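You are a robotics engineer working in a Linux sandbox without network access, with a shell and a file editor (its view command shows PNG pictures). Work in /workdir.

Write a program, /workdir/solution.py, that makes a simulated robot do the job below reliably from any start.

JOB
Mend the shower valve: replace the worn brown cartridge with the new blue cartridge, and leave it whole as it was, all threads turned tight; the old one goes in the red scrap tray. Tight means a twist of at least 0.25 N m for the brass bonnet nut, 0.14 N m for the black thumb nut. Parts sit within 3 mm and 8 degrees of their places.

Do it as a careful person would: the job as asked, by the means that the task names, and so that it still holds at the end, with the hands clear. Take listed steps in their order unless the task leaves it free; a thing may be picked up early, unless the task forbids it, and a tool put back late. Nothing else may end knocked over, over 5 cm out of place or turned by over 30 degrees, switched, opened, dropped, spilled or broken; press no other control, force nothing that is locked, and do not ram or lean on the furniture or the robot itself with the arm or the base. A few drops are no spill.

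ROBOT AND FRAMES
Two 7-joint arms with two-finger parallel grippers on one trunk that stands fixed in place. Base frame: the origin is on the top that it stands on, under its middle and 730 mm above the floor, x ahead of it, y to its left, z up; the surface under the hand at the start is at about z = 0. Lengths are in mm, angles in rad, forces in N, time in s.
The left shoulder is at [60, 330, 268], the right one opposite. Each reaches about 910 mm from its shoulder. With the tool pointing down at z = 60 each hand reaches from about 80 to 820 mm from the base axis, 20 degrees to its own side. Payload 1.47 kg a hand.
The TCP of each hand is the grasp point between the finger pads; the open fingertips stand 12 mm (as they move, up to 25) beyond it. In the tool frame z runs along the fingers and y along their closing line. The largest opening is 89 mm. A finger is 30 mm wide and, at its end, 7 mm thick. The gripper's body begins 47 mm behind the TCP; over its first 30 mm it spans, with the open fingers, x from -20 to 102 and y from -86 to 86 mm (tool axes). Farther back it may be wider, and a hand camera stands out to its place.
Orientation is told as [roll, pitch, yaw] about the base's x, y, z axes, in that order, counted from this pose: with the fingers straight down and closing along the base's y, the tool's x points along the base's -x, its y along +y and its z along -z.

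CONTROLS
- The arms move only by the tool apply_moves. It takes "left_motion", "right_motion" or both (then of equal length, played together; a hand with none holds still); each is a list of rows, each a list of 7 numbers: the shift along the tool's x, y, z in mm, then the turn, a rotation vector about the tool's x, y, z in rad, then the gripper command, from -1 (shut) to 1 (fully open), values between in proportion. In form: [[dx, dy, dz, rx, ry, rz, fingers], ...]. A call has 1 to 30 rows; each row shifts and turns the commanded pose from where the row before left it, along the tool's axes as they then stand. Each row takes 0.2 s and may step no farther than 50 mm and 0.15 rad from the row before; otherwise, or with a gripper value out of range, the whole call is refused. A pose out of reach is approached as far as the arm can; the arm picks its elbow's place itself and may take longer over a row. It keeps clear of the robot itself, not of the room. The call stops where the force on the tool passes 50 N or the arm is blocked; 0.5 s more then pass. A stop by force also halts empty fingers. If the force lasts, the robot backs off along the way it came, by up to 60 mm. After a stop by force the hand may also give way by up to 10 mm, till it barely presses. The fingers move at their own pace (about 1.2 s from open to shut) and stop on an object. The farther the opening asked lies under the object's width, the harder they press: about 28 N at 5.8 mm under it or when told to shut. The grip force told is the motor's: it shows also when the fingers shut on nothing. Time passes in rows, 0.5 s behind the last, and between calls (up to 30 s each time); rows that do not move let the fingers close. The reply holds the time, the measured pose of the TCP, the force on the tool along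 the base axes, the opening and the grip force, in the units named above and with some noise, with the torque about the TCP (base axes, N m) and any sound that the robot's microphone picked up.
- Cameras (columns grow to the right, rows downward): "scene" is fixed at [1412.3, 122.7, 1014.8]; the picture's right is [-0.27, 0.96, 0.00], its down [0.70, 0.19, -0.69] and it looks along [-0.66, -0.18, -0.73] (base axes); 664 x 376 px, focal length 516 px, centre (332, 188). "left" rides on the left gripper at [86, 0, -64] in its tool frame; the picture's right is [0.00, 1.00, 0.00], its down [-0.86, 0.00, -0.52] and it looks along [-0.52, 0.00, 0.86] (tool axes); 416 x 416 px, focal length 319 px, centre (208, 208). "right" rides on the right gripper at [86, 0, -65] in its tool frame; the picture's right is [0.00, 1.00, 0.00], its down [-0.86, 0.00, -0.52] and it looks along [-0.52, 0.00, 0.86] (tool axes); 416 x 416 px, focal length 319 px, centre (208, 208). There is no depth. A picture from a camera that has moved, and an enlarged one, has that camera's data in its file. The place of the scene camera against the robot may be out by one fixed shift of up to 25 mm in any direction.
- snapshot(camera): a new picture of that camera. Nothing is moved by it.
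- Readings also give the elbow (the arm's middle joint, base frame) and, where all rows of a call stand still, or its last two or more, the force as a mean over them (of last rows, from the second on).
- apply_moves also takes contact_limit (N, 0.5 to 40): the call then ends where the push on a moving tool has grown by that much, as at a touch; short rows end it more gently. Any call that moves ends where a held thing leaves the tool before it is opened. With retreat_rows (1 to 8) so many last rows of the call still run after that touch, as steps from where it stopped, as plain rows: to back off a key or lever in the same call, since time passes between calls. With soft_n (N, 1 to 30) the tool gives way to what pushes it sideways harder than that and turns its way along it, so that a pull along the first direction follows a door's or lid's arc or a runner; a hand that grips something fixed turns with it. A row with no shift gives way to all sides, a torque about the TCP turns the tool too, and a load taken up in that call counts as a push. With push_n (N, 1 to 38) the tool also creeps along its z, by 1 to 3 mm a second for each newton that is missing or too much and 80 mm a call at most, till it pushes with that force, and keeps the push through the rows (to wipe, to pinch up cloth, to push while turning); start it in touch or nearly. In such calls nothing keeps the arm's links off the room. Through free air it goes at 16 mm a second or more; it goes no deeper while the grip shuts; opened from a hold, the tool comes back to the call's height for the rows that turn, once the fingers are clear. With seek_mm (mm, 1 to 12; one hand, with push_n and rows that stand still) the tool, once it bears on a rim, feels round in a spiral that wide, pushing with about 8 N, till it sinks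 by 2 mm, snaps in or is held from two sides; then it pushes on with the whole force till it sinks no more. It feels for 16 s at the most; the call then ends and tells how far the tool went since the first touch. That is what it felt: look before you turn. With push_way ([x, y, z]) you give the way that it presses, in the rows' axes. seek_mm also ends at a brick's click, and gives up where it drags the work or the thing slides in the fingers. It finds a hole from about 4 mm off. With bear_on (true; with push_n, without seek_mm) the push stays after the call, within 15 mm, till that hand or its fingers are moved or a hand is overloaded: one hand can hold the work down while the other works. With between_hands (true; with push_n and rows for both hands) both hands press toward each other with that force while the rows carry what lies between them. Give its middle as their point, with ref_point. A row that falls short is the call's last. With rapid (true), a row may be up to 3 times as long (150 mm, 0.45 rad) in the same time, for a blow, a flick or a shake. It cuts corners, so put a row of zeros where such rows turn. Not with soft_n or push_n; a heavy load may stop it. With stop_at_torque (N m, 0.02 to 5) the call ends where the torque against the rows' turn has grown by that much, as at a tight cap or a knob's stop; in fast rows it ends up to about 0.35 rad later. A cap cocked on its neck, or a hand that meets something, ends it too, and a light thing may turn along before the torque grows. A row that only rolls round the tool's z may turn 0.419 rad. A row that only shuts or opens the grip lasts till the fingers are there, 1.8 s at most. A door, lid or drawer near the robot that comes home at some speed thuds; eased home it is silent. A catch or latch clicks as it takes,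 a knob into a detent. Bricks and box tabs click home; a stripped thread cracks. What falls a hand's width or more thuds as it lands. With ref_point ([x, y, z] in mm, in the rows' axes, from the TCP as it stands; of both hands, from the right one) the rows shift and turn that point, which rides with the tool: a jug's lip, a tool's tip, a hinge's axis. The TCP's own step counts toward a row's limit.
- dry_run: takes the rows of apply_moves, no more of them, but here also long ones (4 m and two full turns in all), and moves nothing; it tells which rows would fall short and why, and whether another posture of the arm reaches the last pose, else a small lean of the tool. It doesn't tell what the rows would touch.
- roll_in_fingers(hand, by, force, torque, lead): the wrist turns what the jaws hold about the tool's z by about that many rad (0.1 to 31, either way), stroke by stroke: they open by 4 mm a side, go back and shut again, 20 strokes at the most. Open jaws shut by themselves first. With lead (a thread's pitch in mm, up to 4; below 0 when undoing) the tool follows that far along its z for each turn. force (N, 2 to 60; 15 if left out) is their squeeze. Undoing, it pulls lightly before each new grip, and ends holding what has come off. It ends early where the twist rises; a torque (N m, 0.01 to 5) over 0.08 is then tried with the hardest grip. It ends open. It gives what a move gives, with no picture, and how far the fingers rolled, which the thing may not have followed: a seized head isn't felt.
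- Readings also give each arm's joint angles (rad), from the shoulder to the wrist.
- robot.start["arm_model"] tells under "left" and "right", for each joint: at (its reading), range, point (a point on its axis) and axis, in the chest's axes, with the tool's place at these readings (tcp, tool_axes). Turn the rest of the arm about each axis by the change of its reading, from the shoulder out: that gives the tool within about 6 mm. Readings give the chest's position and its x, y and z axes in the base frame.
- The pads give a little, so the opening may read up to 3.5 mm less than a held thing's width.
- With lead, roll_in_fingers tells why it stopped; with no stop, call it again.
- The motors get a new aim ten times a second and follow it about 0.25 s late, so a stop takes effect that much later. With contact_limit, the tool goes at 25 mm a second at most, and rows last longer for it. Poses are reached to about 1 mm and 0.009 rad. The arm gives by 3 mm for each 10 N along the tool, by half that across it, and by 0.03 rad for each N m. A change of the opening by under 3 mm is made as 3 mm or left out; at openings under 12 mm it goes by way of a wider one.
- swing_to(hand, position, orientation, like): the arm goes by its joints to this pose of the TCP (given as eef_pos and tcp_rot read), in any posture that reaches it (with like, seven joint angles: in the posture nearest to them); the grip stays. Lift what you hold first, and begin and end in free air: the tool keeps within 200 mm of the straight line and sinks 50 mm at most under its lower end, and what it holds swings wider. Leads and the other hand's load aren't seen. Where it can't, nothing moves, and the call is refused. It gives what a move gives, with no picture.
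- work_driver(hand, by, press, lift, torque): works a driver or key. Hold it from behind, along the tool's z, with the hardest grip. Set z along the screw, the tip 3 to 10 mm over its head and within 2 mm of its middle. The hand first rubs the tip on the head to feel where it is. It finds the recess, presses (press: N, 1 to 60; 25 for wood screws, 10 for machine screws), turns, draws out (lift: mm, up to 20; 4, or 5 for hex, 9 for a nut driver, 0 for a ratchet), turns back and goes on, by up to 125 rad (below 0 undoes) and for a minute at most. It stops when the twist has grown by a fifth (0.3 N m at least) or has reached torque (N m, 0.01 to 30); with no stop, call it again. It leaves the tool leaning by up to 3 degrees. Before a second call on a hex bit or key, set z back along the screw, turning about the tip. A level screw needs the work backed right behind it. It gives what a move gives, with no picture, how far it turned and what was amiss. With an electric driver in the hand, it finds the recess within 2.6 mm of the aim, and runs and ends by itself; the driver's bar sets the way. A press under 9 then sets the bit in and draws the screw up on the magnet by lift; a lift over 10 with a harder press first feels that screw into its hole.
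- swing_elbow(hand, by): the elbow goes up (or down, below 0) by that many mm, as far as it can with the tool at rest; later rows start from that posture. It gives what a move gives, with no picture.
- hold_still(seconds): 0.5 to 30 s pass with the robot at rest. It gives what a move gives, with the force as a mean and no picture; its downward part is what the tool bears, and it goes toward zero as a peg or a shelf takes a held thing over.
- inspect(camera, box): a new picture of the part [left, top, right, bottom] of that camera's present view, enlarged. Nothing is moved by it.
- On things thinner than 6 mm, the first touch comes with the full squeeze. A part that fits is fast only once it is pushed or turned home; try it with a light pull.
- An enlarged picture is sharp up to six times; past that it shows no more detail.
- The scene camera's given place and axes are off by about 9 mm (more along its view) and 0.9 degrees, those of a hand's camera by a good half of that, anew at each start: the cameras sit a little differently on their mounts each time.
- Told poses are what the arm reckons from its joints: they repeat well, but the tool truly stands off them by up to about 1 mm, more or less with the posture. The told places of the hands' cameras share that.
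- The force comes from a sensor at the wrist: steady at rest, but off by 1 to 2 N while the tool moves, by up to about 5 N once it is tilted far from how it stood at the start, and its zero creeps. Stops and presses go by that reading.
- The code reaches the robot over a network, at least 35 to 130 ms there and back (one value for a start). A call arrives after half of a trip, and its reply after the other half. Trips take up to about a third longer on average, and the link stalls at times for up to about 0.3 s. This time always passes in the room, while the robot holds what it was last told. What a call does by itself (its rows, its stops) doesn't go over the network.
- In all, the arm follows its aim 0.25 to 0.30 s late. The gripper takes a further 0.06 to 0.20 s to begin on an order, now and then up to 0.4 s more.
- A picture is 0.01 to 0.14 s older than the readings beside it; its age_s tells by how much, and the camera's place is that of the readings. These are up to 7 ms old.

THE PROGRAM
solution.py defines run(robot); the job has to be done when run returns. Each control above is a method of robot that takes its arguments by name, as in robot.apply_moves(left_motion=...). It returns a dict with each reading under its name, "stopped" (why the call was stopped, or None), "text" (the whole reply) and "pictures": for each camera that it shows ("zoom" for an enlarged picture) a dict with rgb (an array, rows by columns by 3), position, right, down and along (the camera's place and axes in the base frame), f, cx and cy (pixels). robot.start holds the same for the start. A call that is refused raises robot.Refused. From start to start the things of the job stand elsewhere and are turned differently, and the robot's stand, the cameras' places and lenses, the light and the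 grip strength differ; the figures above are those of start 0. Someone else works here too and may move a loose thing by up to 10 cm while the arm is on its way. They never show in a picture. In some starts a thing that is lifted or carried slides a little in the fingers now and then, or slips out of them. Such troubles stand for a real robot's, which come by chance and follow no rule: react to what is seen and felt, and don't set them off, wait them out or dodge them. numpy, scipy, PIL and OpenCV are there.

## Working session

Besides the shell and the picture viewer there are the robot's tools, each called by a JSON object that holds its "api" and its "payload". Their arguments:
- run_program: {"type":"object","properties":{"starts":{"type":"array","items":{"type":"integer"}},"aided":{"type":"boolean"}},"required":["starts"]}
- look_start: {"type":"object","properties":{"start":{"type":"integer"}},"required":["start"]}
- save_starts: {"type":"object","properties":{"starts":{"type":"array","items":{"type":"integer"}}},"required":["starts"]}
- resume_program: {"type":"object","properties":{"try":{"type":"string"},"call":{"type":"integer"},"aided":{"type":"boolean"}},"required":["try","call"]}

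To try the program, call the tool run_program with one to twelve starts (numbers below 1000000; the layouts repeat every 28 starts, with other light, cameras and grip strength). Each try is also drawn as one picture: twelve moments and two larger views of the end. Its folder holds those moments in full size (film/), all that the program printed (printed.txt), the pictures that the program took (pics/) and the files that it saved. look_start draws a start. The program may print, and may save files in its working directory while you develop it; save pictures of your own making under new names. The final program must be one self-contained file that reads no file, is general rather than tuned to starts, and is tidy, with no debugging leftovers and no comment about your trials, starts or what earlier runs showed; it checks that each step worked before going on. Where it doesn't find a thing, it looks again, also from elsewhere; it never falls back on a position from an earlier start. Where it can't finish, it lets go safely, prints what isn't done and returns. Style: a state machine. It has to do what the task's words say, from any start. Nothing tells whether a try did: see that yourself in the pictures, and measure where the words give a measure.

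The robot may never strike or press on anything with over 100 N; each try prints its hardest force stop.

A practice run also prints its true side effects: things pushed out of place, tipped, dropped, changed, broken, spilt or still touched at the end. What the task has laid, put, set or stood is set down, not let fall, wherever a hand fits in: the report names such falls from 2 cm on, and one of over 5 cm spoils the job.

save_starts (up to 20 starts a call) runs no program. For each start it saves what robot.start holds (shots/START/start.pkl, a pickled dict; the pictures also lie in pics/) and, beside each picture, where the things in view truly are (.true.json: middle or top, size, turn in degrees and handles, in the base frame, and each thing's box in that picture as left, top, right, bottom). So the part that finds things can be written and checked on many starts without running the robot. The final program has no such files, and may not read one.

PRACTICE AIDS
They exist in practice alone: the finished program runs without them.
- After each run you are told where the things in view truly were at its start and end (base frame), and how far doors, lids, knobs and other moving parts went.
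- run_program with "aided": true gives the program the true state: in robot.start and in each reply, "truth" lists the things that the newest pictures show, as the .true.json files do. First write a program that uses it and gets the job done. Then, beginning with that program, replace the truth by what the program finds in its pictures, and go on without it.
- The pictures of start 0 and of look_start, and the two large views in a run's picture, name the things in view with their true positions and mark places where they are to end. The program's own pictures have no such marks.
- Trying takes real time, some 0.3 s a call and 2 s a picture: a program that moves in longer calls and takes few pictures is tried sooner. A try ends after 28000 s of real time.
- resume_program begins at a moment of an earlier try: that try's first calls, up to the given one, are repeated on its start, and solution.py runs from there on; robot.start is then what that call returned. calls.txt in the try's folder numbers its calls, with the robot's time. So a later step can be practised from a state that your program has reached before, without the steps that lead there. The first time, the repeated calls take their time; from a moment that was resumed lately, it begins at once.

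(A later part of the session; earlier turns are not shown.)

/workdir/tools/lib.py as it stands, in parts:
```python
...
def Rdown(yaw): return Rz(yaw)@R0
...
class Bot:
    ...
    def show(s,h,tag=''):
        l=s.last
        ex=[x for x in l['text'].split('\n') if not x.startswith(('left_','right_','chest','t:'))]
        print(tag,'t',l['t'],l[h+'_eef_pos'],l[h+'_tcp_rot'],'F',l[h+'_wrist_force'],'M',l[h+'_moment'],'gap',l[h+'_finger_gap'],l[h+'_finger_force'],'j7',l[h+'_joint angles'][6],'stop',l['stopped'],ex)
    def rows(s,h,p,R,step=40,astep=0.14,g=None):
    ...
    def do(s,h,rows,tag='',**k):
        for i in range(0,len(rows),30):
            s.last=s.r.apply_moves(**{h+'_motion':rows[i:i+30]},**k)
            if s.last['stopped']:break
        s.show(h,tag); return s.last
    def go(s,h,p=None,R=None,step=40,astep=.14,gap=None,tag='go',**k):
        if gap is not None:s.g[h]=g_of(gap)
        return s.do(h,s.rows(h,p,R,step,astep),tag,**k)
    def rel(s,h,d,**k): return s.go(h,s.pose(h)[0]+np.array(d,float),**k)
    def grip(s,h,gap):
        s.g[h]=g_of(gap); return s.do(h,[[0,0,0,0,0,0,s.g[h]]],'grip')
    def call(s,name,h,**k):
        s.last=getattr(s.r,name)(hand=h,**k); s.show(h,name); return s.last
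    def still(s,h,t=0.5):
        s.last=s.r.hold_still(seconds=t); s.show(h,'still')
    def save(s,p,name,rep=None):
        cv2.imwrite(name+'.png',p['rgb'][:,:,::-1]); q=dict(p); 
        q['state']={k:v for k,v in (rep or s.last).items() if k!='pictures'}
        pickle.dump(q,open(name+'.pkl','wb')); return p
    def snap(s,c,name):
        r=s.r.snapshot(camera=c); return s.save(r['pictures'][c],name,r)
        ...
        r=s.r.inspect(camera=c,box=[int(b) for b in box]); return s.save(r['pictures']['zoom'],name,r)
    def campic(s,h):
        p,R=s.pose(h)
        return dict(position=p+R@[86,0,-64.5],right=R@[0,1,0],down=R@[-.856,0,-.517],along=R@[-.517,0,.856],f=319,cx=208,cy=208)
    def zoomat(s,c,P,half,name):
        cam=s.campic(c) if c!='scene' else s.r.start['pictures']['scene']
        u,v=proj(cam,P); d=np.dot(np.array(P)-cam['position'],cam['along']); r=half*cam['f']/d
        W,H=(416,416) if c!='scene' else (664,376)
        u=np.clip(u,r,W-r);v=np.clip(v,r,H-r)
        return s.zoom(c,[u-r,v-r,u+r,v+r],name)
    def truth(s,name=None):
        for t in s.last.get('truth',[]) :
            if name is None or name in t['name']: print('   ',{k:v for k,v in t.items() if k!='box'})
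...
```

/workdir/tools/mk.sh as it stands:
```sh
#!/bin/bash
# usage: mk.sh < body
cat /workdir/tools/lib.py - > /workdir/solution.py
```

```bash
cd /workdir; ls -R runs/003_start5 | head -60; cat runs/003_start5/calls.txt; head -c 600 runs/003_start5/printed.txt; cat > tools/mont.py <<'E'
import sys,cv2,numpy as np
# mont.py out cols size files...
out,cols,size=sys.argv[1],int(sys.argv[2]),int(sys.argv[3]);ims=[]
for f in sys.argv[4:]:
    im=cv2.imread(f)
    if im is None: print('missing',f);continue
    k=size/max(im.shape[:2]);im=cv2.resize(im,None,fx=k,fy=k,interpolation=cv2.INTER_CUBIC if k>1 else cv2.INTER_AREA)
    cv2.putText(im,'/'.join(f.split('/')[-2:])[:-4],(3,14),0,0.45,(0,255,255),1);ims.append(im)
H=max(i.shape[0] for i in ims);W=max(i.shape[1] for i in ims)
ims=[cv2.copyMakeBorder(i,0,H-i.shape[0],0,W-i.shape[1],0) for i in ims]
while len(ims)%cols:ims.append(np.zeros_like(ims[0]))
cv2.imwrite(out,np.vstack([np.hstack(ims[i:i+cols]) for i in range(0,len(ims),cols)]))
E
```

```text
runs/003_start5:
calls.txt
cart.pkl
cart.png
carts.pkl
carts.png
cartz.pkl
cartz.png
film
film.png
knob.pkl
knob.png
leaf.pkl
leaf.png
leaf1.pkl
leaf1.png
leaf2.pkl
leaf2.png
leaf3.pkl
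leaf3.png
leaf4.pkl
leaf4.png
pics
printed.txt
solution.py
top.pkl
top.png
valve.pkl
valve.png

runs/003_start5/film:
00_0s.png
01_0s.png
02_0s.png
03_7s.png
04_7s.png
05_7s.png
06_7s.png
07_7s.png
08_7s.png
09_7s.png
10_7s.png
11_7s.png

runs/003_start5/pics:
000_left.json
000_left.png
000_right.json
000_right.png
000_scene.json
000_scene.png
001_zoom.json
001_zoom.png
002_zoom.json
002_zoom.png
003_zoom.json
003_zoom.png
004_zoom.json
004_zoom.png
005_zoom.json
1 0.1 s inspect
2 0.1 s inspect
3 0.2 s inspect
4 0.3 s inspect
5 0.3 s inspect
6 2.3 s apply_moves
7 2.4 s snapshot
8 2.4 s inspect
9 2.5 s inspect
10 4.5 s apply_moves
11 6.7 s apply_moves
12 6.7 s snapshot
13 6.8 s inspect
14 6.8 s inspect
dict_keys(['stopped', 'text', 't', 'left_eef_pos', 'left_tcp_rot', 'left_wrist_force', 'left_moment', 'left_finger_gap', 'left_finger_force', 'left_joint angles', 'left_elbow', 'right_eef_pos', 'right_tcp_rot', 'right_wrist_force', 'right_moment', 'right_finger_gap', 'right_finger_force', 'right_joint angles', 'right_elbow', 'chest position', 'chest axes', 'truth', 'pictures', 'arm_model']) ['Refused', 'start']
[{'name': 'new blue cartridge', 'centre': [592.0, 84.0, 60.0], 'size': [28.0, 28.0, 95.0], 'yaw': -175.0, 'tilt': 0, 'foot_top_z': [12.0, 107.0]}, {'name': 'white shower knob', 'centre'
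```

```bash
cd /workdir; R=runs/003_start5; python3 -c "
import cv2
for n in ['leaf','leaf1','knob','top','cartz']: print(cv2.imread('$R/'+n+'.png').shape)"; python3 tools/mont.py out/a.png 2 700 $R/leaf[1-4].png; python3 tools/mont.py out/b.png 3 520 $R/{top,knob,valve,cart,cartz,carts}.png
```

```text
(376, 664, 3)
(376, 664, 3)
(416, 416, 3)
(416, 416, 3)
(416, 416, 3)
```

View /workdir/out/a.png

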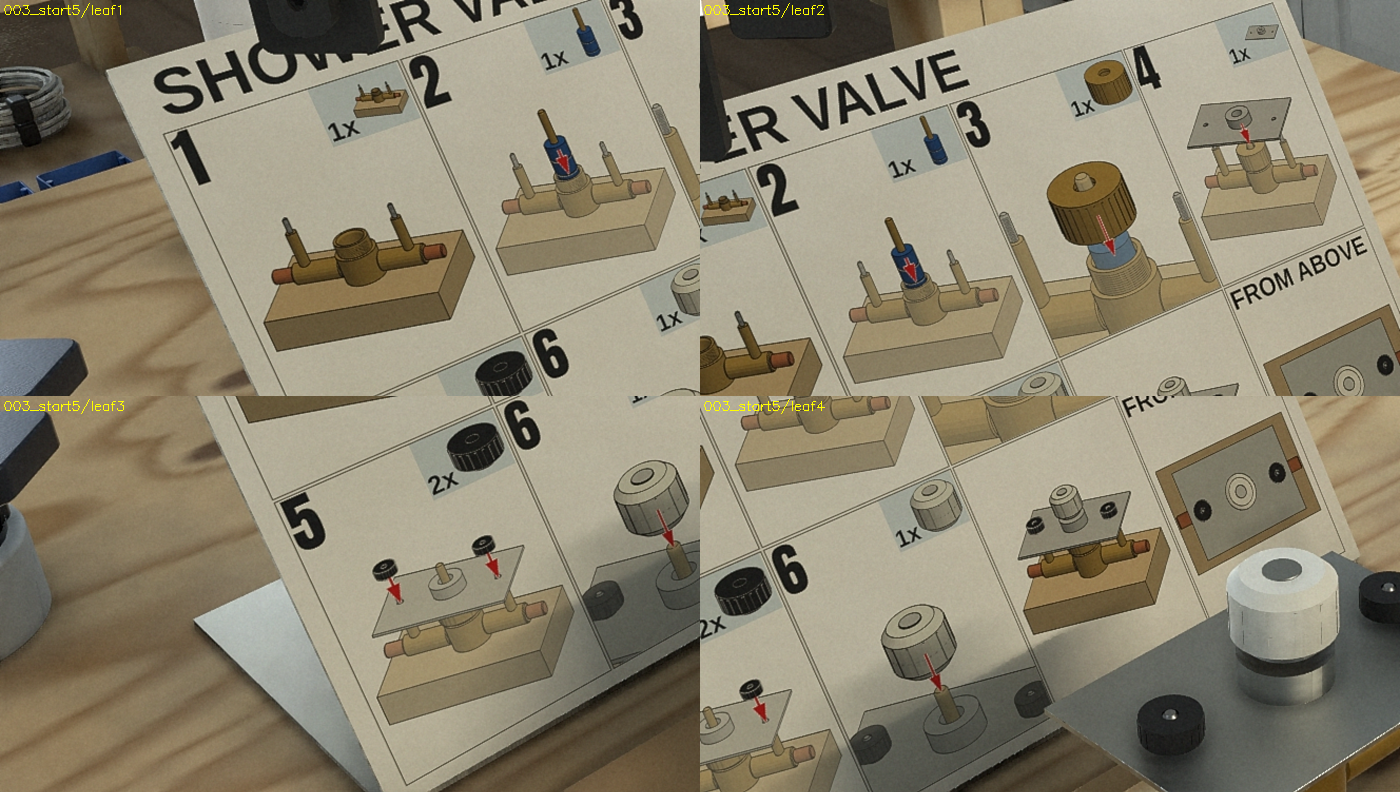

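View /workdir/out/b.png

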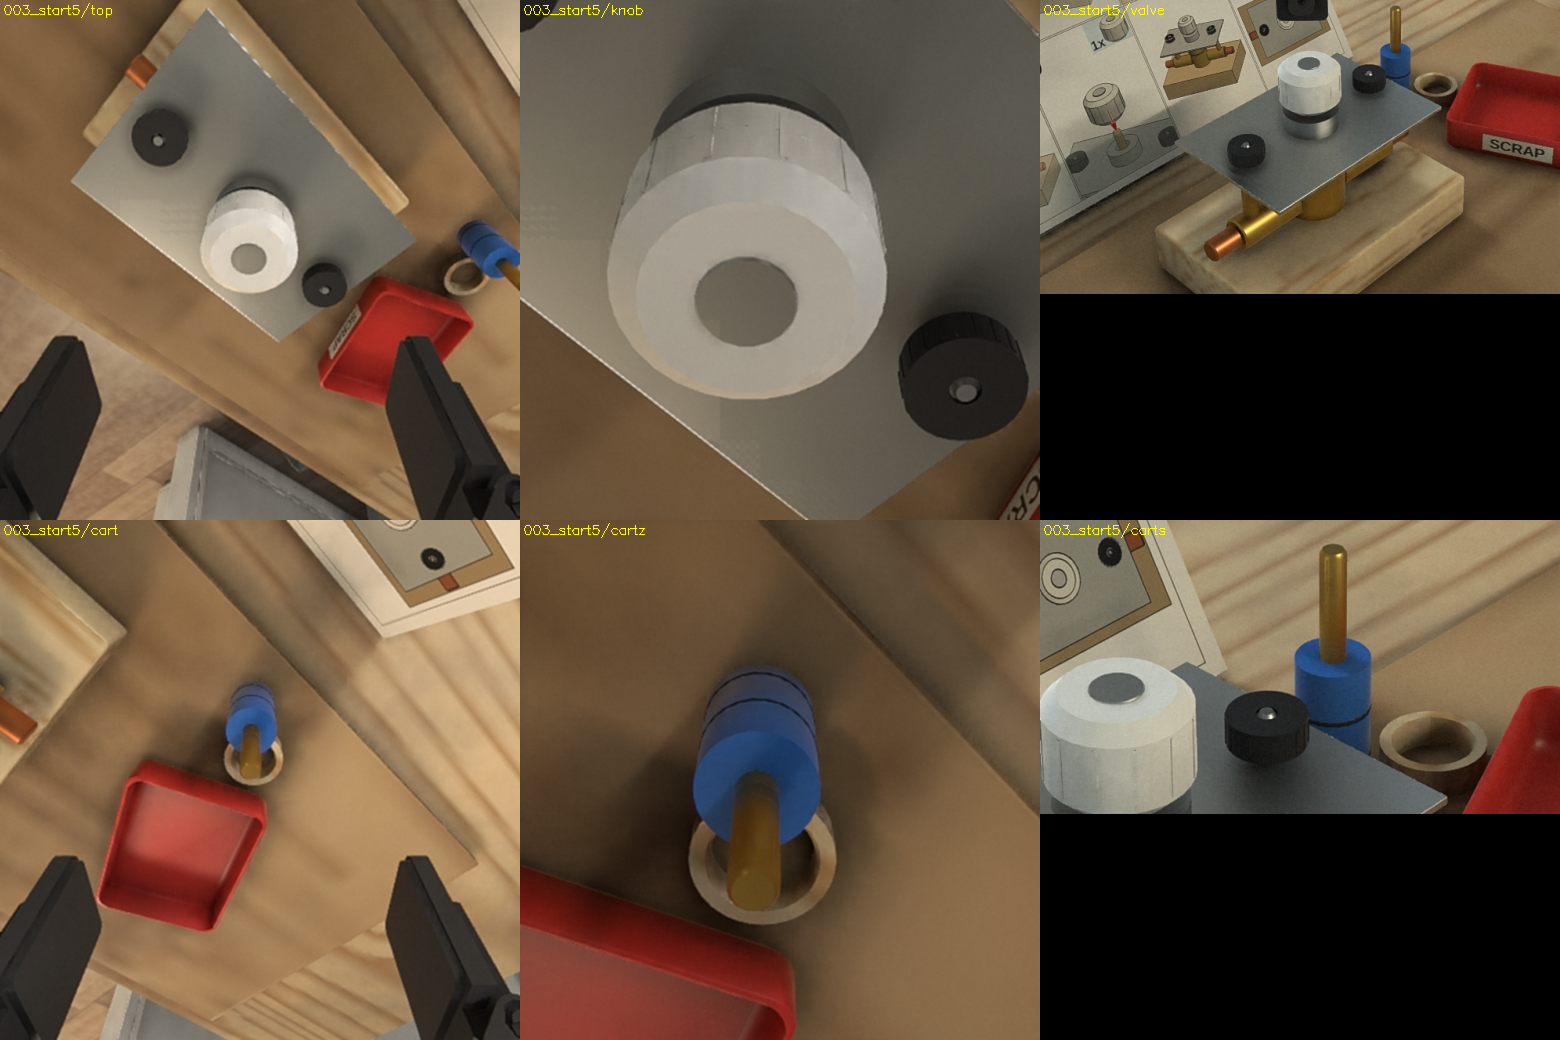

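```bash
cd /workdir; cat >> tools/lib.py <<'E'
U=np.array([1,1,0])/2**.5; W=np.array([-1,1,0])/2**.5; Z=np.array([0,0,1.])
def turn_to(b,h,yaw_delta):
    n=int(np.ceil(abs(yaw_delta)/0.4))
    return b.do(h,[[0,0,0,0,0,-yaw_delta/n,b.g[h]]]*n,'turn')
E
tools/mk.sh <<'E'
def run(robot):
    b=Bot(robot);h='right'
    V=np.array([523.4,-106.1,0])
    P=lambda u,v,z:V+u*U+v*W+z*Z
    b.go(h,P(-60,-130,300),Rdown(0))
    turn_to(b,h,-np.radians(225))
    R=Rdown(np.radians(135))
    b.go(h,P(-60,-150,45),R)
    for gap in (89,70,50,35,25,10,0):
        b.grip(h,gap); b.snap(h,f'f{gap}')
        b.go(h,P(-60,-150,15),R,step=2,contact_limit=4,tag=f'touch{gap}')
        b.still(h)
        b.go(h,P(-60,-150,45),R)
    b.go(h,P(-60,-150,230),R,gap=70)
    b.go(h,P(0,0,230),R)
    b.go(h,P(0,0,165),R,step=10)
    b.still(h)
    b.grip(h,0); b.still(h)
    b.snap(h,'knobheld')
    for i in range(8):
        b.rel(h,[0,0,3],R=R,tag='pull')
    b.rel(h,[0,0,30],R=R)
    b.snap(h,'knobup'); b.truth('knob')
    b.zoomat('scene',P(0,0,160),70,'sknob')
E
```

```text
(no output)
```

{"api": "run_program", "payload": {"starts": [5], "aided": true}}

```text
start 5: the program ran to its end; ended at 59 s after 56 calls; force stops 0; side effects: valve knob is still touched; picture: runs/004_start5/film.png
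truly, at the start (base frame, mm): new blue cartridge middle [592.0, 84.0, 60.0], turned -175.0 degrees; white shower knob middle [523.0, -106.0, 155.0], turned 45.0 degrees; nickel cover plate middle [523.0, -106.0, 127.0], turned 45.0 degrees; black thumb nut middle [481.0, -148.0, 128.0], turned 45.0 degrees; black thumb nut middle [566.0, -64.0, 128.0], turned 45.0 degrees; red scrap tray top [709.0, 27.0, 16.0], turned -21.0 degrees; leaflet middle [337.0, 84.0, 133.0], turned 46.0 degrees; shower valve middle [523.0, -106.0, 74.0], turned 45.0 degrees; shower valve board middle [559.0, -141.0, 12.0], turned 45.0 degrees
truly, at the end (base frame, mm): new blue cartridge middle [592.0, 84.0, 60.0], turned -175.0 degrees; white shower knob middle [523.0, -106.0, 210.0], turned 44.0 degrees; brass bonnet nut middle [523.0, -106.0, 101.0], turned 45.0 degrees; nickel cover plate middle [523.0, -106.0, 127.0], turned 45.0 degrees; black thumb nut middle [480.0, -149.0, 128.0], turned 45.0 degrees; black thumb nut middle [565.0, -64.0, 128.0], turned 45.0 degrees; worn brown cartridge middle [523.0, -106.0, 107.0], turned 45.0 degrees; red scrap tray top [709.0, 27.0, 16.0], turned -21.0 degrees; shower valve middle [523.0, -106.0, 74.0], turned 45.0 degrees; shower valve board middle [559.0, -141.0, 12.0], turned 45.0 degrees; leaflet middle [337.0, 84.0, 133.0], turned 46.0 degrees; red scrap tray middle [709.0, 27.0, 27.0], turned -21.0 degrees
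0.946 stop None ["right joints allow a turn about the tool's z of: [2.443, -4.189]"]
still t 48.6 [523.4, -106.1, 165.2] [0.0, -0.002, 2.361] F [-0.1, 0.1, 0.1] M [-0.02, -0.02, 0.0] gap 69.7 0.0 j7 0.946 stop None []
grip t 50.7 [523.3, -106.2, 165.2] [0.002, -0.002, 2.361] F [-0.2, -0.3, 0.1] M [0.03, -0.01, 0.0] gap 43.9 27.4 j7 0.946 stop None ["right joints allow a turn about the tool's z of: [2.443, -4.189]"]
still t 51.8 [523.3, -106.2, 165.2] [0.002, -0.002, 2.361] F [0.1, -0.4, 0.3] M [0.05, 0.02, 0.0] gap 43.9 27.3 j7 0.946 stop None []
pull t 52.6 [523.3, -106.2, 165.2] [0.001, -0.002, 2.355] F [3.2, 0.8, -6.3] M [0.03, -0.04, 0.04] gap 43.9 26.9 j7 0.955 stop None ["right joints allow a turn about the tool's z of: [2.443, -4.189]"]
pull t 53.4 [522.9, -106.1, 165.5] [-0.002, 0.005, 2.354] F [6.0, 2.1, -11.8] M [0.03, 0.0, 0.0] gap 43.9 26.6 j7 0.962 stop None ["right joints allow a turn about the tool's z of: [2.443, -4.189]"]
pull t 54.2 [522.2, -106.4, 166.7] [0.009, 0.0, 2.355] F [5.2, 1.3, -14.5] M [0.04, -0.13, 0.0] gap 43.9 27.0 j7 0.96 stop None ["right joints allow a turn about the tool's z of: [2.443, -4.189]"]
pull t 54.9 [522.3, -106.4, 169.1] [0.002, 0.0, 2.356] F [4.5, 1.4, -14.2] M [0.01, -0.07, 0.0] gap 43.9 27.4 j7 0.963 stop None ["right joints allow a turn about the tool's z of: [2.443, -4.189]"]
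pull t 55.9 [523.2, -105.1, 180.8] [-0.009, -0.003, 2.362] F [-0.1, -0.2, -0.4] M [0.03, -0.01, -0.01] gap 43.9 27.5 j7 0.967 stop None ["right joints allow a turn about the tool's z of: [2.443, -4.189]"]
pull t 56.6 [523.1, -105.3, 183.4] [-0.003, 0.002, 2.352] F [0.1, -0.2, -0.9] M [0.02, 0.01, 0.0] gap 43.9 27.4 j7 0.983 stop None ["right joints allow a turn about the tool's z of: [2.443, -4.189]"]
pull t 57.4 [522.5, -105.6, 186.3] [0.003, -0.005, 2.361] F [0.1, 0.3, -0.7] M [-0.05, 0.02, 0.0] gap 43.9 27.0 j7 0.974 stop None ["right joints allow a turn about the tool's z of: [2.443, -4.189]"]
pull t 58.2 [523.7, -105.7, 188.9] [-0.002, 0.002, 2.353] F [0.2, -0.2, -0.4] M [0.02, 0.03, -0.01] gap 43.9 27.2 j7 0.988 stop None ["right joints allow a turn about the tool's z of: [2.443, -4.189]"]
go t 59.0 [523.1, -105.5, 218.8] [0.0, 0.002, 2.353] F [0.1, -0.1, -0.7] M [0.02, 0.01, 0.0] gap 43.9 27.8 j7 1.023 stop None ["right joints allow a turn about the tool's z of: [2.443, -4.189]"]
    {'name': 'white shower knob', 'centre': [523.0, -105.0, 209.0], 'size': [44.0, 44.0, 33.0], 'yaw': 45.0, 'tilt': 0, 'foot_top_z': [192.0, 226.0]}
```

```bash
cd /workdir; R=runs/004_start5; sed -i "s/if not x.startswith(('left_','right_','chest','t:'))/if not x.startswith(('left_','right_','chest','t:')) and 'joints allow' not in x/" tools/lib.py; grep -E -A1 "^touch" $R/printed.txt | grep -v '^--' | cut -c1-190; tail -5 $R/calls.txt; python3 tools/mont.py out/b.png 3 450 $R/{f89,f50,f25,f0,knobheld,sknob}.png
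```

```text
touch89 t 10.6 [588.0, -254.4, 24.6] [0.002, -0.003, 2.361] F [-0.3, -0.3, 0.8] M [0.06, 0.0, 0.01] gap 88.7 0.0 j7 0.429 stop stopped in row 13 (right hand): the force on the tool changed b
still t 11.7 [588.0, -254.4, 24.6] [0.002, -0.003, 2.361] F [-0.3, -0.6, 0.5] M [0.06, -0.04, 0.0] gap 88.7 0.1 j7 0.429 stop None []
touch70 t 16.2 [586.9, -254.1, 30.9] [-0.002, 0.002, 2.355] F [-0.5, -0.5, 0.6] M [0.01, 0.01, 0.01] gap 70.0 0.9 j7 0.447 stop stopped in row 10 (right hand): the force on the tool changed 
still t 17.2 [586.9, -254.1, 30.9] [-0.004, 0.002, 2.355] F [-0.3, -0.3, 0.4] M [0.02, 0.02, 0.0] gap 70.0 0.3 j7 0.445 stop None []
touch50 t 21.4 [587.6, -253.6, 35.4] [0.002, -0.004, 2.355] F [-0.2, -0.1, 0.6] M [0.02, 0.03, 0.0] gap 50.0 0.2 j7 0.456 stop stopped in row 8 (right hand): the force on the tool changed by
still t 22.4 [587.7, -254.9, 35.4] [0.002, -0.006, 2.355] F [0.0, 0.0, -0.1] M [0.01, 0.0, 0.0] gap 50.0 0.0 j7 0.454 stop None []
touch35 t 26.1 [586.7, -253.5, 36.9] [0.0, 0.003, 2.356] F [-0.2, 0.5, 0.4] M [-0.01, 0.02, -0.01] gap 34.7 0.1 j7 0.461 stop stopped in row 6 (right hand): the force on the tool changed by 
still t 27.2 [586.8, -253.8, 36.9] [-0.001, 0.003, 2.356] F [0.1, -0.1, 0.2] M [0.02, 0.03, 0.0] gap 34.7 0.0 j7 0.461 stop None []
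touch25 t 31.1 [587.2, -254.6, 37.3] [0.002, 0.0, 2.356] F [0.4, -0.1, 0.1] M [0.0, 0.02, 0.0] gap 24.8 0.2 j7 0.461 stop stopped in row 7 (right hand): the force on the tool changed by as m
still t 32.1 [587.1, -254.8, 37.3] [0.002, 0.0, 2.356] F [0.2, -0.1, 0.1] M [0.02, 0.04, 0.0] gap 24.8 0.0 j7 0.463 stop None []
touch10 t 35.9 [586.8, -254.0, 37.5] [0.002, 0.0, 2.356] F [-0.4, -0.3, 0.8] M [0.02, 0.0, 0.0] gap 9.5 0.0 j7 0.466 stop stopped in row 6 (right hand): the force on the tool changed by as m
still t 36.9 [586.9, -253.9, 37.5] [0.002, 0.0, 2.356] F [0.0, 0.1, 0.3] M [-0.01, 0.03, 0.0] gap 9.9 0.0 j7 0.466 stop None []
touch0 t 40.6 [587.0, -255.3, 36.4] [-0.006, 0.0, 2.358] F [0.1, -0.1, 0.7] M [0.02, 0.06, 0.0] gap 0.0 22.4 j7 0.457 stop stopped in row 7 (right hand): the force on the tool changed by as 
still t 41.7 [587.1, -255.2, 36.4] [-0.007, 0.002, 2.358] F [0.3, 0.1, 0.1] M [-0.02, 0.05, 0.0] gap 0.0 22.4 j7 0.456 stop None []
52 57.4 s apply_moves
53 58.2 s apply_moves
54 59.0 s apply_moves
55 59.0 s snapshot
56 59.1 s inspect
```

View /workdir/out/b.png

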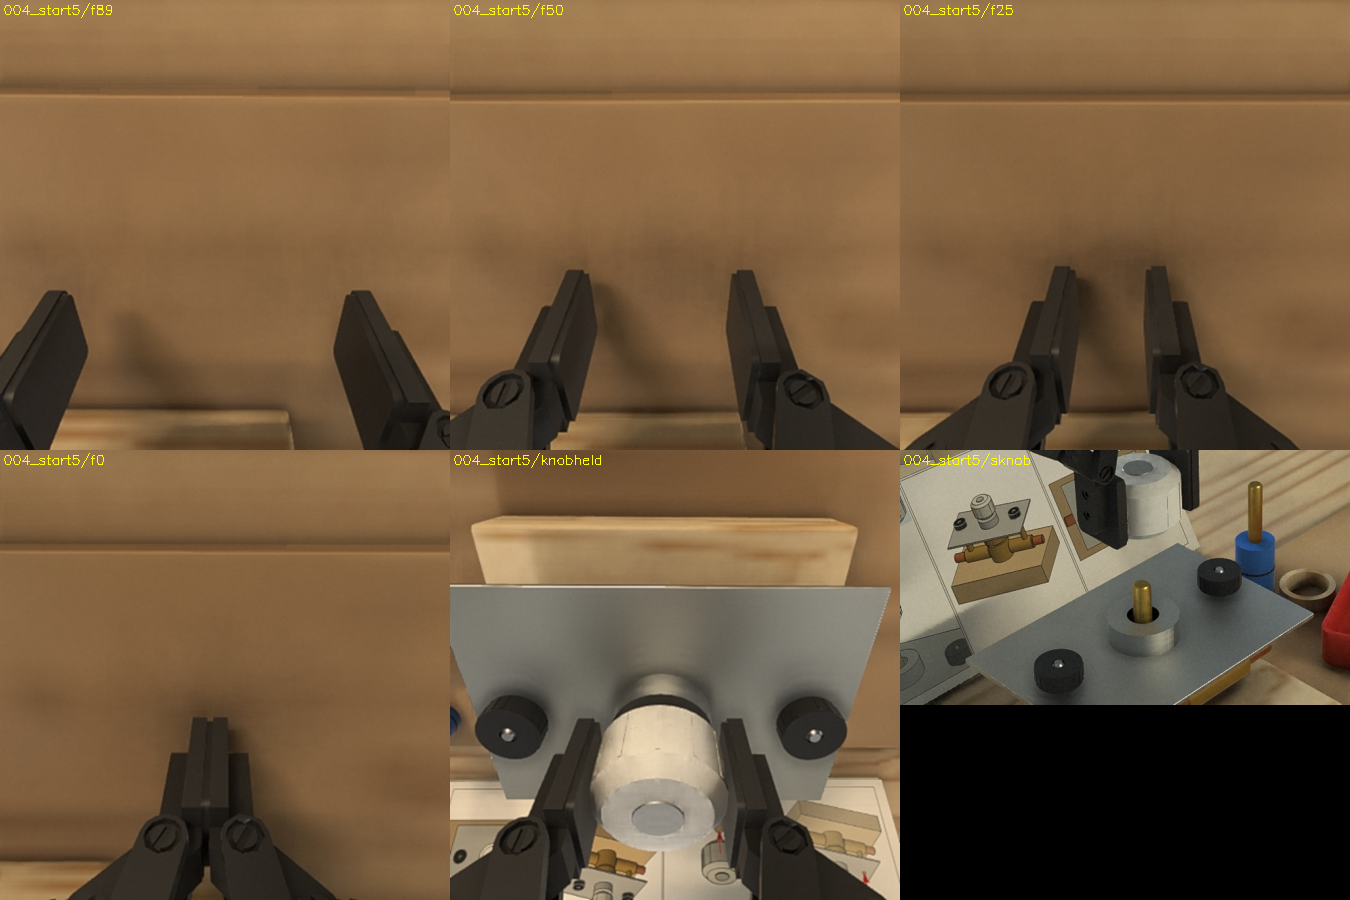

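```bash
cd /workdir; tools/mk.sh <<'E'
def run(robot):
    b=Bot(robot);h='right'
    V=np.array([523.0,-106.1,0])
    P=lambda u,v,z:V+u*U+v*W+z*Z
    R=Rdown(np.radians(135))
    b.go(h,P(-180,0,220),R)
    b.go(h,P(-180,0,60),R)
    for i in range(2): b.do(h,[[0,0,0,0,0,0,-1]],'zero')
    for i in range(5): b.go(h,P(-180,0,60),R,tag='corr')
    for i in range(6): b.do(h,[[0.3,0,0,0,0,0,-1]],'x.3')
    for i in range(6): b.do(h,[[-0.3,0,0,0,0,0,-1]],'x-.3')
    b.go(h,P(-180,0,30),R,step=2,contact_limit=4,tag='down')
    b.grip(h,65)
    b.go(h,P(-180,0,200),R,gap=65)
    b.go(h,P(-60,0,200),R,gap=40)
    b.snap(h,'nut')
    b.go(h,P(-60,0,150.5),R,step=10)
    b.go(h,P(-60,0,150.5),R,step=10)
    b.grip(h,0);b.still(h)
    b.zoomat('scene',P(-60,0,130),40,'s0')
    b.call('roll_in_fingers',h,by=-6.28,force=30,lead=-1.0)
    b.truth('thumb')
    b.zoomat('scene',P(-60,0,130),40,'s1')
    b.call('roll_in_fingers',h,by=-30,force=30,lead=-1.0)
    b.truth('thumb')
    b.zoomat('scene',P(-60,0,130),40,'s2')
E
```

```text
(no output)
```

{"api": "resume_program", "payload": {"try": "004_start5", "call": 54, "aided": true}}

```text
start 5: the program crashed; ended at 89 s after 30 calls; force stops 0; side effects: valve nut is still touched; picture: runs/005_start5/film.png
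truly, at the start (base frame, mm): new blue cartridge middle [592.0, 84.0, 60.0], turned -175.0 degrees; white shower knob middle [523.0, -106.0, 155.0], turned 45.0 degrees; nickel cover plate middle [523.0, -106.0, 127.0], turned 45.0 degrees; black thumb nut middle [481.0, -148.0, 128.0], turned 45.0 degrees; black thumb nut middle [566.0, -64.0, 128.0], turned 45.0 degrees; red scrap tray top [709.0, 27.0, 16.0], turned -21.0 degrees; leaflet middle [337.0, 84.0, 133.0], turned 46.0 degrees; shower valve middle [523.0, -106.0, 74.0], turned 45.0 degrees; shower valve board middle [559.0, -141.0, 12.0], turned 45.0 degrees
truly, at the end (base frame, mm): new blue cartridge middle [592.0, 84.0, 60.0], turned -175.0 degrees; white shower knob middle [396.0, -233.0, 29.0], turned 45.0 degrees; nickel cover plate middle [523.0, -106.0, 127.0], turned 45.0 degrees; black thumb nut middle [480.0, -149.0, 128.0], turned 45.0 degrees; black thumb nut middle [565.0, -64.0, 128.0], turned 45.0 degrees; worn brown cartridge middle [523.0, -106.0, 107.0], turned 45.0 degrees; red scrap tray top [709.0, 27.0, 16.0], turned -21.0 degrees; shower valve middle [523.0, -106.0, 74.0], turned 45.0 degrees; shower valve board middle [559.0, -141.0, 12.0], turned 45.0 degrees; leaflet middle [337.0, 84.0, 133.0], turned 46.0 degrees; red scrap tray middle [709.0, 27.0, 27.0], turned -21.0 degrees
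0] gap 43.9 27.7 j7 1.438 stop None []
x-.3 t 74.5 [396.3, -233.6, 59.6] [0.002, 0.0, 2.36] F [0.2, 0.0, -0.6] M [0.01, 0.02, 0.0] gap 43.9 27.2 j7 1.438 stop None []
x-.3 t 75.3 [396.2, -233.6, 59.6] [0.002, 0.0, 2.36] F [0.1, 0.1, -0.7] M [-0.02, 0.01, 0.0] gap 43.9 26.8 j7 1.438 stop None []
x-.3 t 76.0 [395.6, -234.1, 60.1] [0.002, 0.0, 2.358] F [-0.3, -0.1, -0.2] M [0.0, -0.03, 0.0] gap 43.9 27.1 j7 1.443 stop None []
x-.3 t 76.8 [395.3, -233.8, 60.2] [0.002, 0.0, 2.358] F [-0.1, 0.2, -0.7] M [-0.03, -0.02, 0.0] gap 43.9 27.7 j7 1.443 stop None []
down t 80.0 [395.9, -233.0, 38.4] [0.002, 0.0, 2.36] F [0.4, 0.2, 0.5] M [-0.05, 0.05, 0.0] gap 43.9 27.1 j7 1.401 stop stopped in row 13 (right hand): the force on the tool changed by as much as was asked; the commanded pose now lies on the row's line, as far along as the tool got ["stopped in row 13 (right hand): the force on the tool changed by as much as was asked; the commanded pose now lies on the row's line, as far along as the tool got"]
grip t 81.2 [395.9, -233.0, 38.3] [0.002, 0.0, 2.36] F [0.2, 0.1, 0.2] M [-0.02, 0.02, 0.0] gap 64.9 0.1 j7 1.401 stop None []
go t 82.8 [394.7, -234.6, 199.7] [-0.002, 0.0, 2.349] F [0.2, 0.4, -0.1] M [-0.06, 0.02, 0.0] gap 64.9 0.0 j7 1.511 stop None []
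go t 84.3 [479.9, -147.4, 200.1] [-0.002, -0.002, 2.36] F [0.2, -0.1, -0.1] M [0.0, 0.03, 0.01] gap 40.1 0.0 j7 1.232 stop None []
go t 85.9 [481.2, -148.7, 151.1] [-0.003, -0.002, 2.358] F [0.3, 0.0, 0.3] M [-0.01, 0.04, 0.0] gap 40.1 0.0 j7 1.018 stop None []
go t 86.8 [480.6, -148.6, 150.0] [0.003, 0.005, 2.36] F [0.4, 0.0, 0.1] M [-0.02, 0.07, 0.0] gap 40.1 0.1 j7 1.021 stop None []
grip t 88.2 [480.3, -148.7, 149.9] [0.004, 0.005, 2.355] F [0.9, 0.1, 0.1] M [-0.03, 0.05, -0.01] gap 24.8 27.8 j7 1.028 stop None []
still t 89.2 [480.3, -148.7, 149.9] [0.004, 0.005, 2.355] F [1.0, 0.4, -0.1] M [-0.07, 0.06, -0.01] gap 24.8 28.1 j7 1.028 stop None []
Traceback (most recent call last):
  File "solution.py", line 94, in run
    b.zoomat('scene',P(-60,0,130),40,'s0')
    ~~~~~~~~^^^^^^^^^^^^^^^^^^^^^^^^^^^^^^
  File "solution.py", line 55, in zoomat
    cam=s.campic(c) if c!='scene' else s.r.start['pictures']['scene']
                                       ~~~~~~~~~~~~~~~~~~~~~^^^^^^^^^
KeyError: 'scene'
```

```bash
cd /workdir; head -24 runs/005_start5/printed.txt | cut -c1-110; tail -3 runs/005_start5/calls.txt
python3 - <<'E'
s=open('tools/lib.py').read()
s=s.replace("else s.r.start['pictures']['scene']","else s.scene()")
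s=s.replace("    def campic(s,h):","""    def scene(s):
        if not hasattr(s,'sc'): s.sc=s.r.start.get('pictures',{}).get('scene') or s.r.snapshot(camera='scene')['pictures']['scene']
        return s.sc
    def campic(s,h):""")
s=s.replace("'stop',l['stopped'],ex)","'STOP' if l['stopped'] else '',ex)")
s=s.replace("        cv2.imwrite(name+'.png'","        if rep: s.last=rep\n        cv2.imwrite(name+'.png'")
open('tools/lib.py','w').write(s)
E
tools/mk.sh <<'E'
def run(robot):
    b=Bot(robot);h='right'
    V=np.array([523.0,-106.1,0])
    P=lambda u,v,z:V+u*U+v*W+z*Z
    R=Rdown(np.radians(135))
    b.zoomat('scene',P(-60,0,130),40,'s0')
    r=b.call('roll_in_fingers',h,by=-6.28,force=30,lead=-1.0)
    print([k for k in r if not k.startswith(('left_','right_'))])
    b.zoomat('scene',P(-60,0,130),40,'s1')
    b.truth('thumb')
    b.call('roll_in_fingers',h,by=-30,force=30,lead=-1.0)
    b.zoomat('scene',P(-60,0,130),40,'s2')
    b.truth('thumb')
E
```

```text
go t 60.5 [396.7, -234.4, 220.2] [0.0, 0.002, 2.36] F [-0.1, 0.1, -0.4] M [-0.02, -0.01, -0.01] gap 43.9 27.6 
go t 62.1 [395.1, -233.1, 60.9] [0.002, 0.0, 2.358] F [0.4, 0.4, -0.4] M [-0.07, 0.05, 0.01] gap 43.9 27.0 j7 
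zero t 62.9 [395.1, -232.7, 60.6] [0.002, 0.002, 2.36] F [0.1, 0.0, -0.4] M [-0.01, 0.02, 0.0] gap 43.9 27.2 j
zero t 63.6 [395.1, -232.6, 60.6] [0.002, 0.002, 2.36] F [0.3, 0.0, -0.1] M [0.0, 0.04, 0.01] gap 43.9 26.7 j7
corr t 64.4 [396.1, -233.8, 60.6] [-0.005, -0.005, 2.351] F [-0.1, 0.1, -0.6] M [-0.02, -0.01, -0.01] gap 43.9
corr t 65.2 [395.9, -233.9, 59.5] [0.001, 0.002, 2.36] F [0.0, 0.3, -0.4] M [-0.04, 0.0, 0.0] gap 43.9 27.1 j7
corr t 66.0 [395.8, -232.8, 60.2] [0.001, 0.0, 2.36] F [0.0, -0.3, -0.6] M [0.04, -0.01, 0.0] gap 43.9 27.4 j7
corr t 66.8 [395.5, -233.6, 59.9] [0.002, 0.0, 2.349] F [0.3, 0.0, -0.5] M [-0.01, 0.05, 0.0] gap 43.9 26.4 j7
corr t 67.5 [395.4, -233.6, 59.8] [0.002, 0.0, 2.36] F [0.5, 0.5, -0.5] M [-0.07, 0.07, 0.0] gap 43.9 26.9 j7 
x.3 t 68.3 [395.4, -233.6, 59.8] [0.002, 0.0, 2.36] F [0.4, 0.2, -0.6] M [-0.03, 0.06, 0.0] gap 43.9 27.1 j7 1
x.3 t 69.1 [395.4, -233.6, 59.8] [0.002, 0.0, 2.36] F [0.4, 0.1, -0.5] M [-0.02, 0.07, -0.01] gap 43.9 27.0 j7
x.3 t 69.8 [396.6, -233.6, 60.0] [0.002, 0.0, 2.36] F [0.3, 0.0, -0.7] M [-0.01, 0.05, 0.0] gap 43.9 27.4 j7 1
x.3 t 70.6 [396.5, -233.7, 59.9] [0.002, 0.0, 2.36] F [0.2, 0.3, -0.7] M [-0.05, 0.03, -0.01] gap 43.9 27.5 j7
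x.3 t 71.4 [396.5, -233.7, 59.9] [0.002, 0.0, 2.36] F [0.6, 0.1, -0.8] M [-0.02, 0.1, -0.01] gap 43.9 26.2 j7 
x.3 t 72.2 [396.4, -234.9, 59.5] [0.002, 0.0, 2.36] F [0.1, 0.4, -0.8] M [-0.06, 0.01, -0.01] gap 43.9 27.1 j7
x-.3 t 72.9 [396.5, -234.9, 59.6] [0.002, 0.0, 2.36] F [0.1, 0.0, -0.7] M [0.0, 0.02, 0.0] gap 43.9 27.1 j7 1.
x-.3 t 73.7 [396.5, -234.9, 59.6] [0.002, 0.0, 2.36] F [0.3, 0.3, -0.5] M [-0.05, 0.05, 0.0] gap 43.9 27.7 j7 
x-.3 t 74.5 [396.3, -233.6, 59.6] [0.002, 0.0, 2.36] F [0.2, 0.0, -0.6] M [0.01, 0.02, 0.0] gap 43.9 27.2 j7 1
x-.3 t 75.3 [396.2, -233.6, 59.6] [0.002, 0.0, 2.36] F [0.1, 0.1, -0.7] M [-0.02, 0.01, 0.0] gap 43.9 26.8 j7 
x-.3 t 76.0 [395.6, -234.1, 60.1] [0.002, 0.0, 2.358] F [-0.3, -0.1, -0.2] M [0.0, -0.03, 0.0] gap 43.9 27.1 j
x-.3 t 76.8 [395.3, -233.8, 60.2] [0.002, 0.0, 2.358] F [-0.1, 0.2, -0.7] M [-0.03, -0.02, 0.0] gap 43.9 27.7 
down t 80.0 [395.9, -233.0, 38.4] [0.002, 0.0, 2.36] F [0.4, 0.2, 0.5] M [-0.05, 0.05, 0.0] gap 43.9 27.1 j7 1
grip t 81.2 [395.9, -233.0, 38.3] [0.002, 0.0, 2.36] F [0.2, 0.1, 0.2] M [-0.02, 0.02, 0.0] gap 64.9 0.1 j7 1.
go t 82.8 [394.7, -234.6, 199.7] [-0.002, 0.0, 2.349] F [0.2, 0.4, -0.1] M [-0.06, 0.02, 0.0] gap 64.9 0.0 j7 
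82 86.8 s apply_moves
83 88.2 s apply_moves
84 89.2 s hold_still
```

{"api": "resume_program", "payload": {"try": "005_start5", "call": 84, "aided": true}}

```text
start 5: the program ran to its end; ended at 188 s after 6 calls; force stops 0; side effects: none; picture: runs/006_start5/film.png
truly, at the start (base frame, mm): new blue cartridge middle [592.0, 84.0, 60.0], turned -175.0 degrees; white shower knob middle [523.0, -106.0, 155.0], turned 45.0 degrees; nickel cover plate middle [523.0, -106.0, 127.0], turned 45.0 degrees; black thumb nut middle [481.0, -148.0, 128.0], turned 45.0 degrees; black thumb nut middle [566.0, -64.0, 128.0], turned 45.0 degrees; red scrap tray top [709.0, 27.0, 16.0], turned -21.0 degrees; leaflet middle [337.0, 84.0, 133.0], turned 46.0 degrees; shower valve middle [523.0, -106.0, 74.0], turned 45.0 degrees; shower valve board middle [559.0, -141.0, 12.0], turned 45.0 degrees
truly, at the end (base frame, mm): new blue cartridge middle [592.0, 84.0, 60.0], turned -175.0 degrees; white shower knob middle [396.0, -233.0, 29.0], turned 45.0 degrees; nickel cover plate middle [523.0, -106.0, 127.0], turned 45.0 degrees; black thumb nut middle [480.0, -149.0, 131.0], turned 107.0 degrees; black thumb nut middle [565.0, -64.0, 128.0], turned 45.0 degrees; worn brown cartridge middle [523.0, -106.0, 107.0], turned 45.0 degrees; red scrap tray top [708.0, 27.0, 16.0], turned -21.0 degrees; shower valve middle [523.0, -106.0, 74.0], turned 45.0 degrees; shower valve board middle [559.0, -141.0, 12.0], turned 45.0 degrees; leaflet middle [337.0, 84.0, 133.0], turned 46.0 degrees; red scrap tray middle [708.0, 27.0, 27.0], turned -21.0 degrees
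roll_in_fingers t 124.1 [480.0, -149.3, 150.7] [0.005, -0.004, -1.834] F [0.0, 0.1, -0.1] M [-0.02, 0.01, 0.01] gap 37.1 0.0 j7 -0.929  ['fingers rolled: -6.283', 'strokes: 4']
['stopped', 'text', 't', 'chest position', 'chest axes', 'fingers rolled', 'strokes', 'truth', 'pictures']
    {'name': 'black thumb nut', 'centre': [480.0, -149.0, 129.0], 'size': [25.0, 25.0, 14.0], 'yaw': 8.0, 'tilt': 0, 'foot_top_z': [122.0, 136.0]}
    {'name': 'black thumb nut', 'centre': [565.0, -64.0, 128.0], 'size': [25.0, 25.0, 14.0], 'yaw': 45.0, 'tilt': 0, 'foot_top_z': [121.0, 135.0]}
roll_in_fingers t 187.8 [480.0, -148.9, 153.1] [0.0, -0.005, -0.089] F [0.4, -0.2, -0.2] M [0.02, 0.05, 0.0] gap 35.4 0.1 j7 -2.641  ['fingers rolled: -14.312', 'strokes: 6']
    {'name': 'black thumb nut', 'centre': [480.0, -149.0, 131.0], 'size': [25.0, 25.0, 14.0], 'yaw': 107.0, 'tilt': 0, 'foot_top_z': [124.0, 138.0]}
    {'name': 'black thumb nut', 'centre': [565.0, -64.0, 128.0], 'size': [25.0, 25.0, 14.0], 'yaw': 45.0, 'tilt': 0, 'foot_top_z': [121.0, 135.0]}
```

```bash
cd /workdir; tools/mk.sh <<'E'
def run(robot):
    b=Bot(robot);h='right'
    V=np.array([523.0,-106.1,0])
    P=lambda u,v,z:V+u*U+v*W+z*Z
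    R=Rdown(np.radians(135))
    for i in range(4):
        r=b.call('roll_in_fingers',h,by=-30,force=30,lead=-1.0)
        b.zoomat('scene',P(-60,0,130),40,f's{i}')
        b.truth('thumb')
        if r['right_finger_force']>5:break
    b.g[h]=-1
    b.rel(h,[0,0,15])
    b.zoomat('scene',P(-60,0,140),40,f'up')
    b.truth('thumb')
    b.snap(h,'held')
E
```

```text
(no output)
```

{"api": "resume_program", "payload": {"try": "006_start5", "call": 90, "aided": true}}

```text
start 5: the program crashed; ended at 280 s after 5 calls; force stops 0; side effects: valve nut is still touched; picture: runs/007_start5/film.png
truly, at the start (base frame, mm): new blue cartridge middle [592.0, 84.0, 60.0], turned -175.0 degrees; white shower knob middle [523.0, -106.0, 155.0], turned 45.0 degrees; nickel cover plate middle [523.0, -106.0, 127.0], turned 45.0 degrees; black thumb nut middle [481.0, -148.0, 128.0], turned 45.0 degrees; black thumb nut middle [566.0, -64.0, 128.0], turned 45.0 degrees; red scrap tray top [709.0, 27.0, 16.0], turned -21.0 degrees; leaflet middle [337.0, 84.0, 133.0], turned 46.0 degrees; shower valve middle [523.0, -106.0, 74.0], turned 45.0 degrees; shower valve board middle [559.0, -141.0, 12.0], turned 45.0 degrees
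truly, at the end (base frame, mm): new blue cartridge middle [592.0, 84.0, 60.0], turned -175.0 degrees; white shower knob middle [396.0, -233.0, 29.0], turned 45.0 degrees; nickel cover plate middle [523.0, -106.0, 127.0], turned 45.0 degrees; black thumb nut middle [480.0, -149.0, 140.0], turned 108.0 degrees; black thumb nut middle [565.0, -64.0, 128.0], turned 45.0 degrees; worn brown cartridge middle [523.0, -106.0, 107.0], turned 45.0 degrees; red scrap tray top [708.0, 27.0, 16.0], turned -21.0 degrees; shower valve middle [523.0, -106.0, 74.0], turned 45.0 degrees; shower valve board middle [559.0, -141.0, 12.0], turned 45.0 degrees; leaflet middle [337.0, 84.0, 133.0], turned 46.0 degrees; red scrap tray middle [708.0, 27.0, 27.0], turned -21.0 degrees
roll_in_fingers t 261.8 [480.8, -149.1, 155.4] [0.012, 0.011, -0.085] F [-0.3, 0.1, -0.2] M [-0.02, -0.04, 0.0] gap 35.4 0.1 j7 -2.658  ['fingers rolled: -15.708', 'strokes: 6']
    {'name': 'black thumb nut', 'centre': [480.0, -149.0, 134.0], 'size': [25.0, 25.0, 14.0], 'yaw': -72.0, 'tilt': 0, 'foot_top_z': [127.0, 141.0]}
    {'name': 'black thumb nut', 'centre': [565.0, -64.0, 128.0], 'size': [25.0, 25.0, 14.0], 'yaw': 45.0, 'tilt': 0, 'foot_top_z': [121.0, 135.0]}
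roll_in_fingers t 279.5 [479.6, -149.5, 161.6] [0.01, 0.011, -0.085] F [-0.2, 0.0, -0.5] M [-0.01, -0.02, 0.0] gap 23.1 28.3 j7 -2.66 STOP ['fingers rolled: -3.142', 'strokes: 2', 'stopped: it has come off its thread and is still held']
    {'name': 'black thumb nut', 'centre': [480.0, -149.0, 140.0], 'size': [25.0, 25.0, 14.0], 'yaw': 108.0, 'tilt': 1, 'foot_top_z': [132.0, 147.0]}
    {'name': 'black thumb nut', 'centre': [565.0, -64.0, 128.0], 'size': [25.0, 25.0, 14.0], 'yaw': 45.0, 'tilt': 0, 'foot_top_z': [121.0, 135.0]}
Traceback (most recent call last):
  File "solution.py", line 90, in run
    b.rel(h,[0,0,15])
    ~~~~~^^^^^^^^^^^^
  File "solution.py", line 36, in rel
    def rel(s,h,d,**k): return s.go(h,s.pose(h)[0]+np.array(d,float),**k)
                                      ~~~~~~^^^
  File "solution.py", line 13, in pose
    def pose(s,h): return np.array(s.last[h+'_eef_pos'],float),Rof(s.last[h+'_tcp_rot'])
                                   ~~~~~~^^^^^^^^^^^^^^
KeyError: 'right_eef_pos'
```

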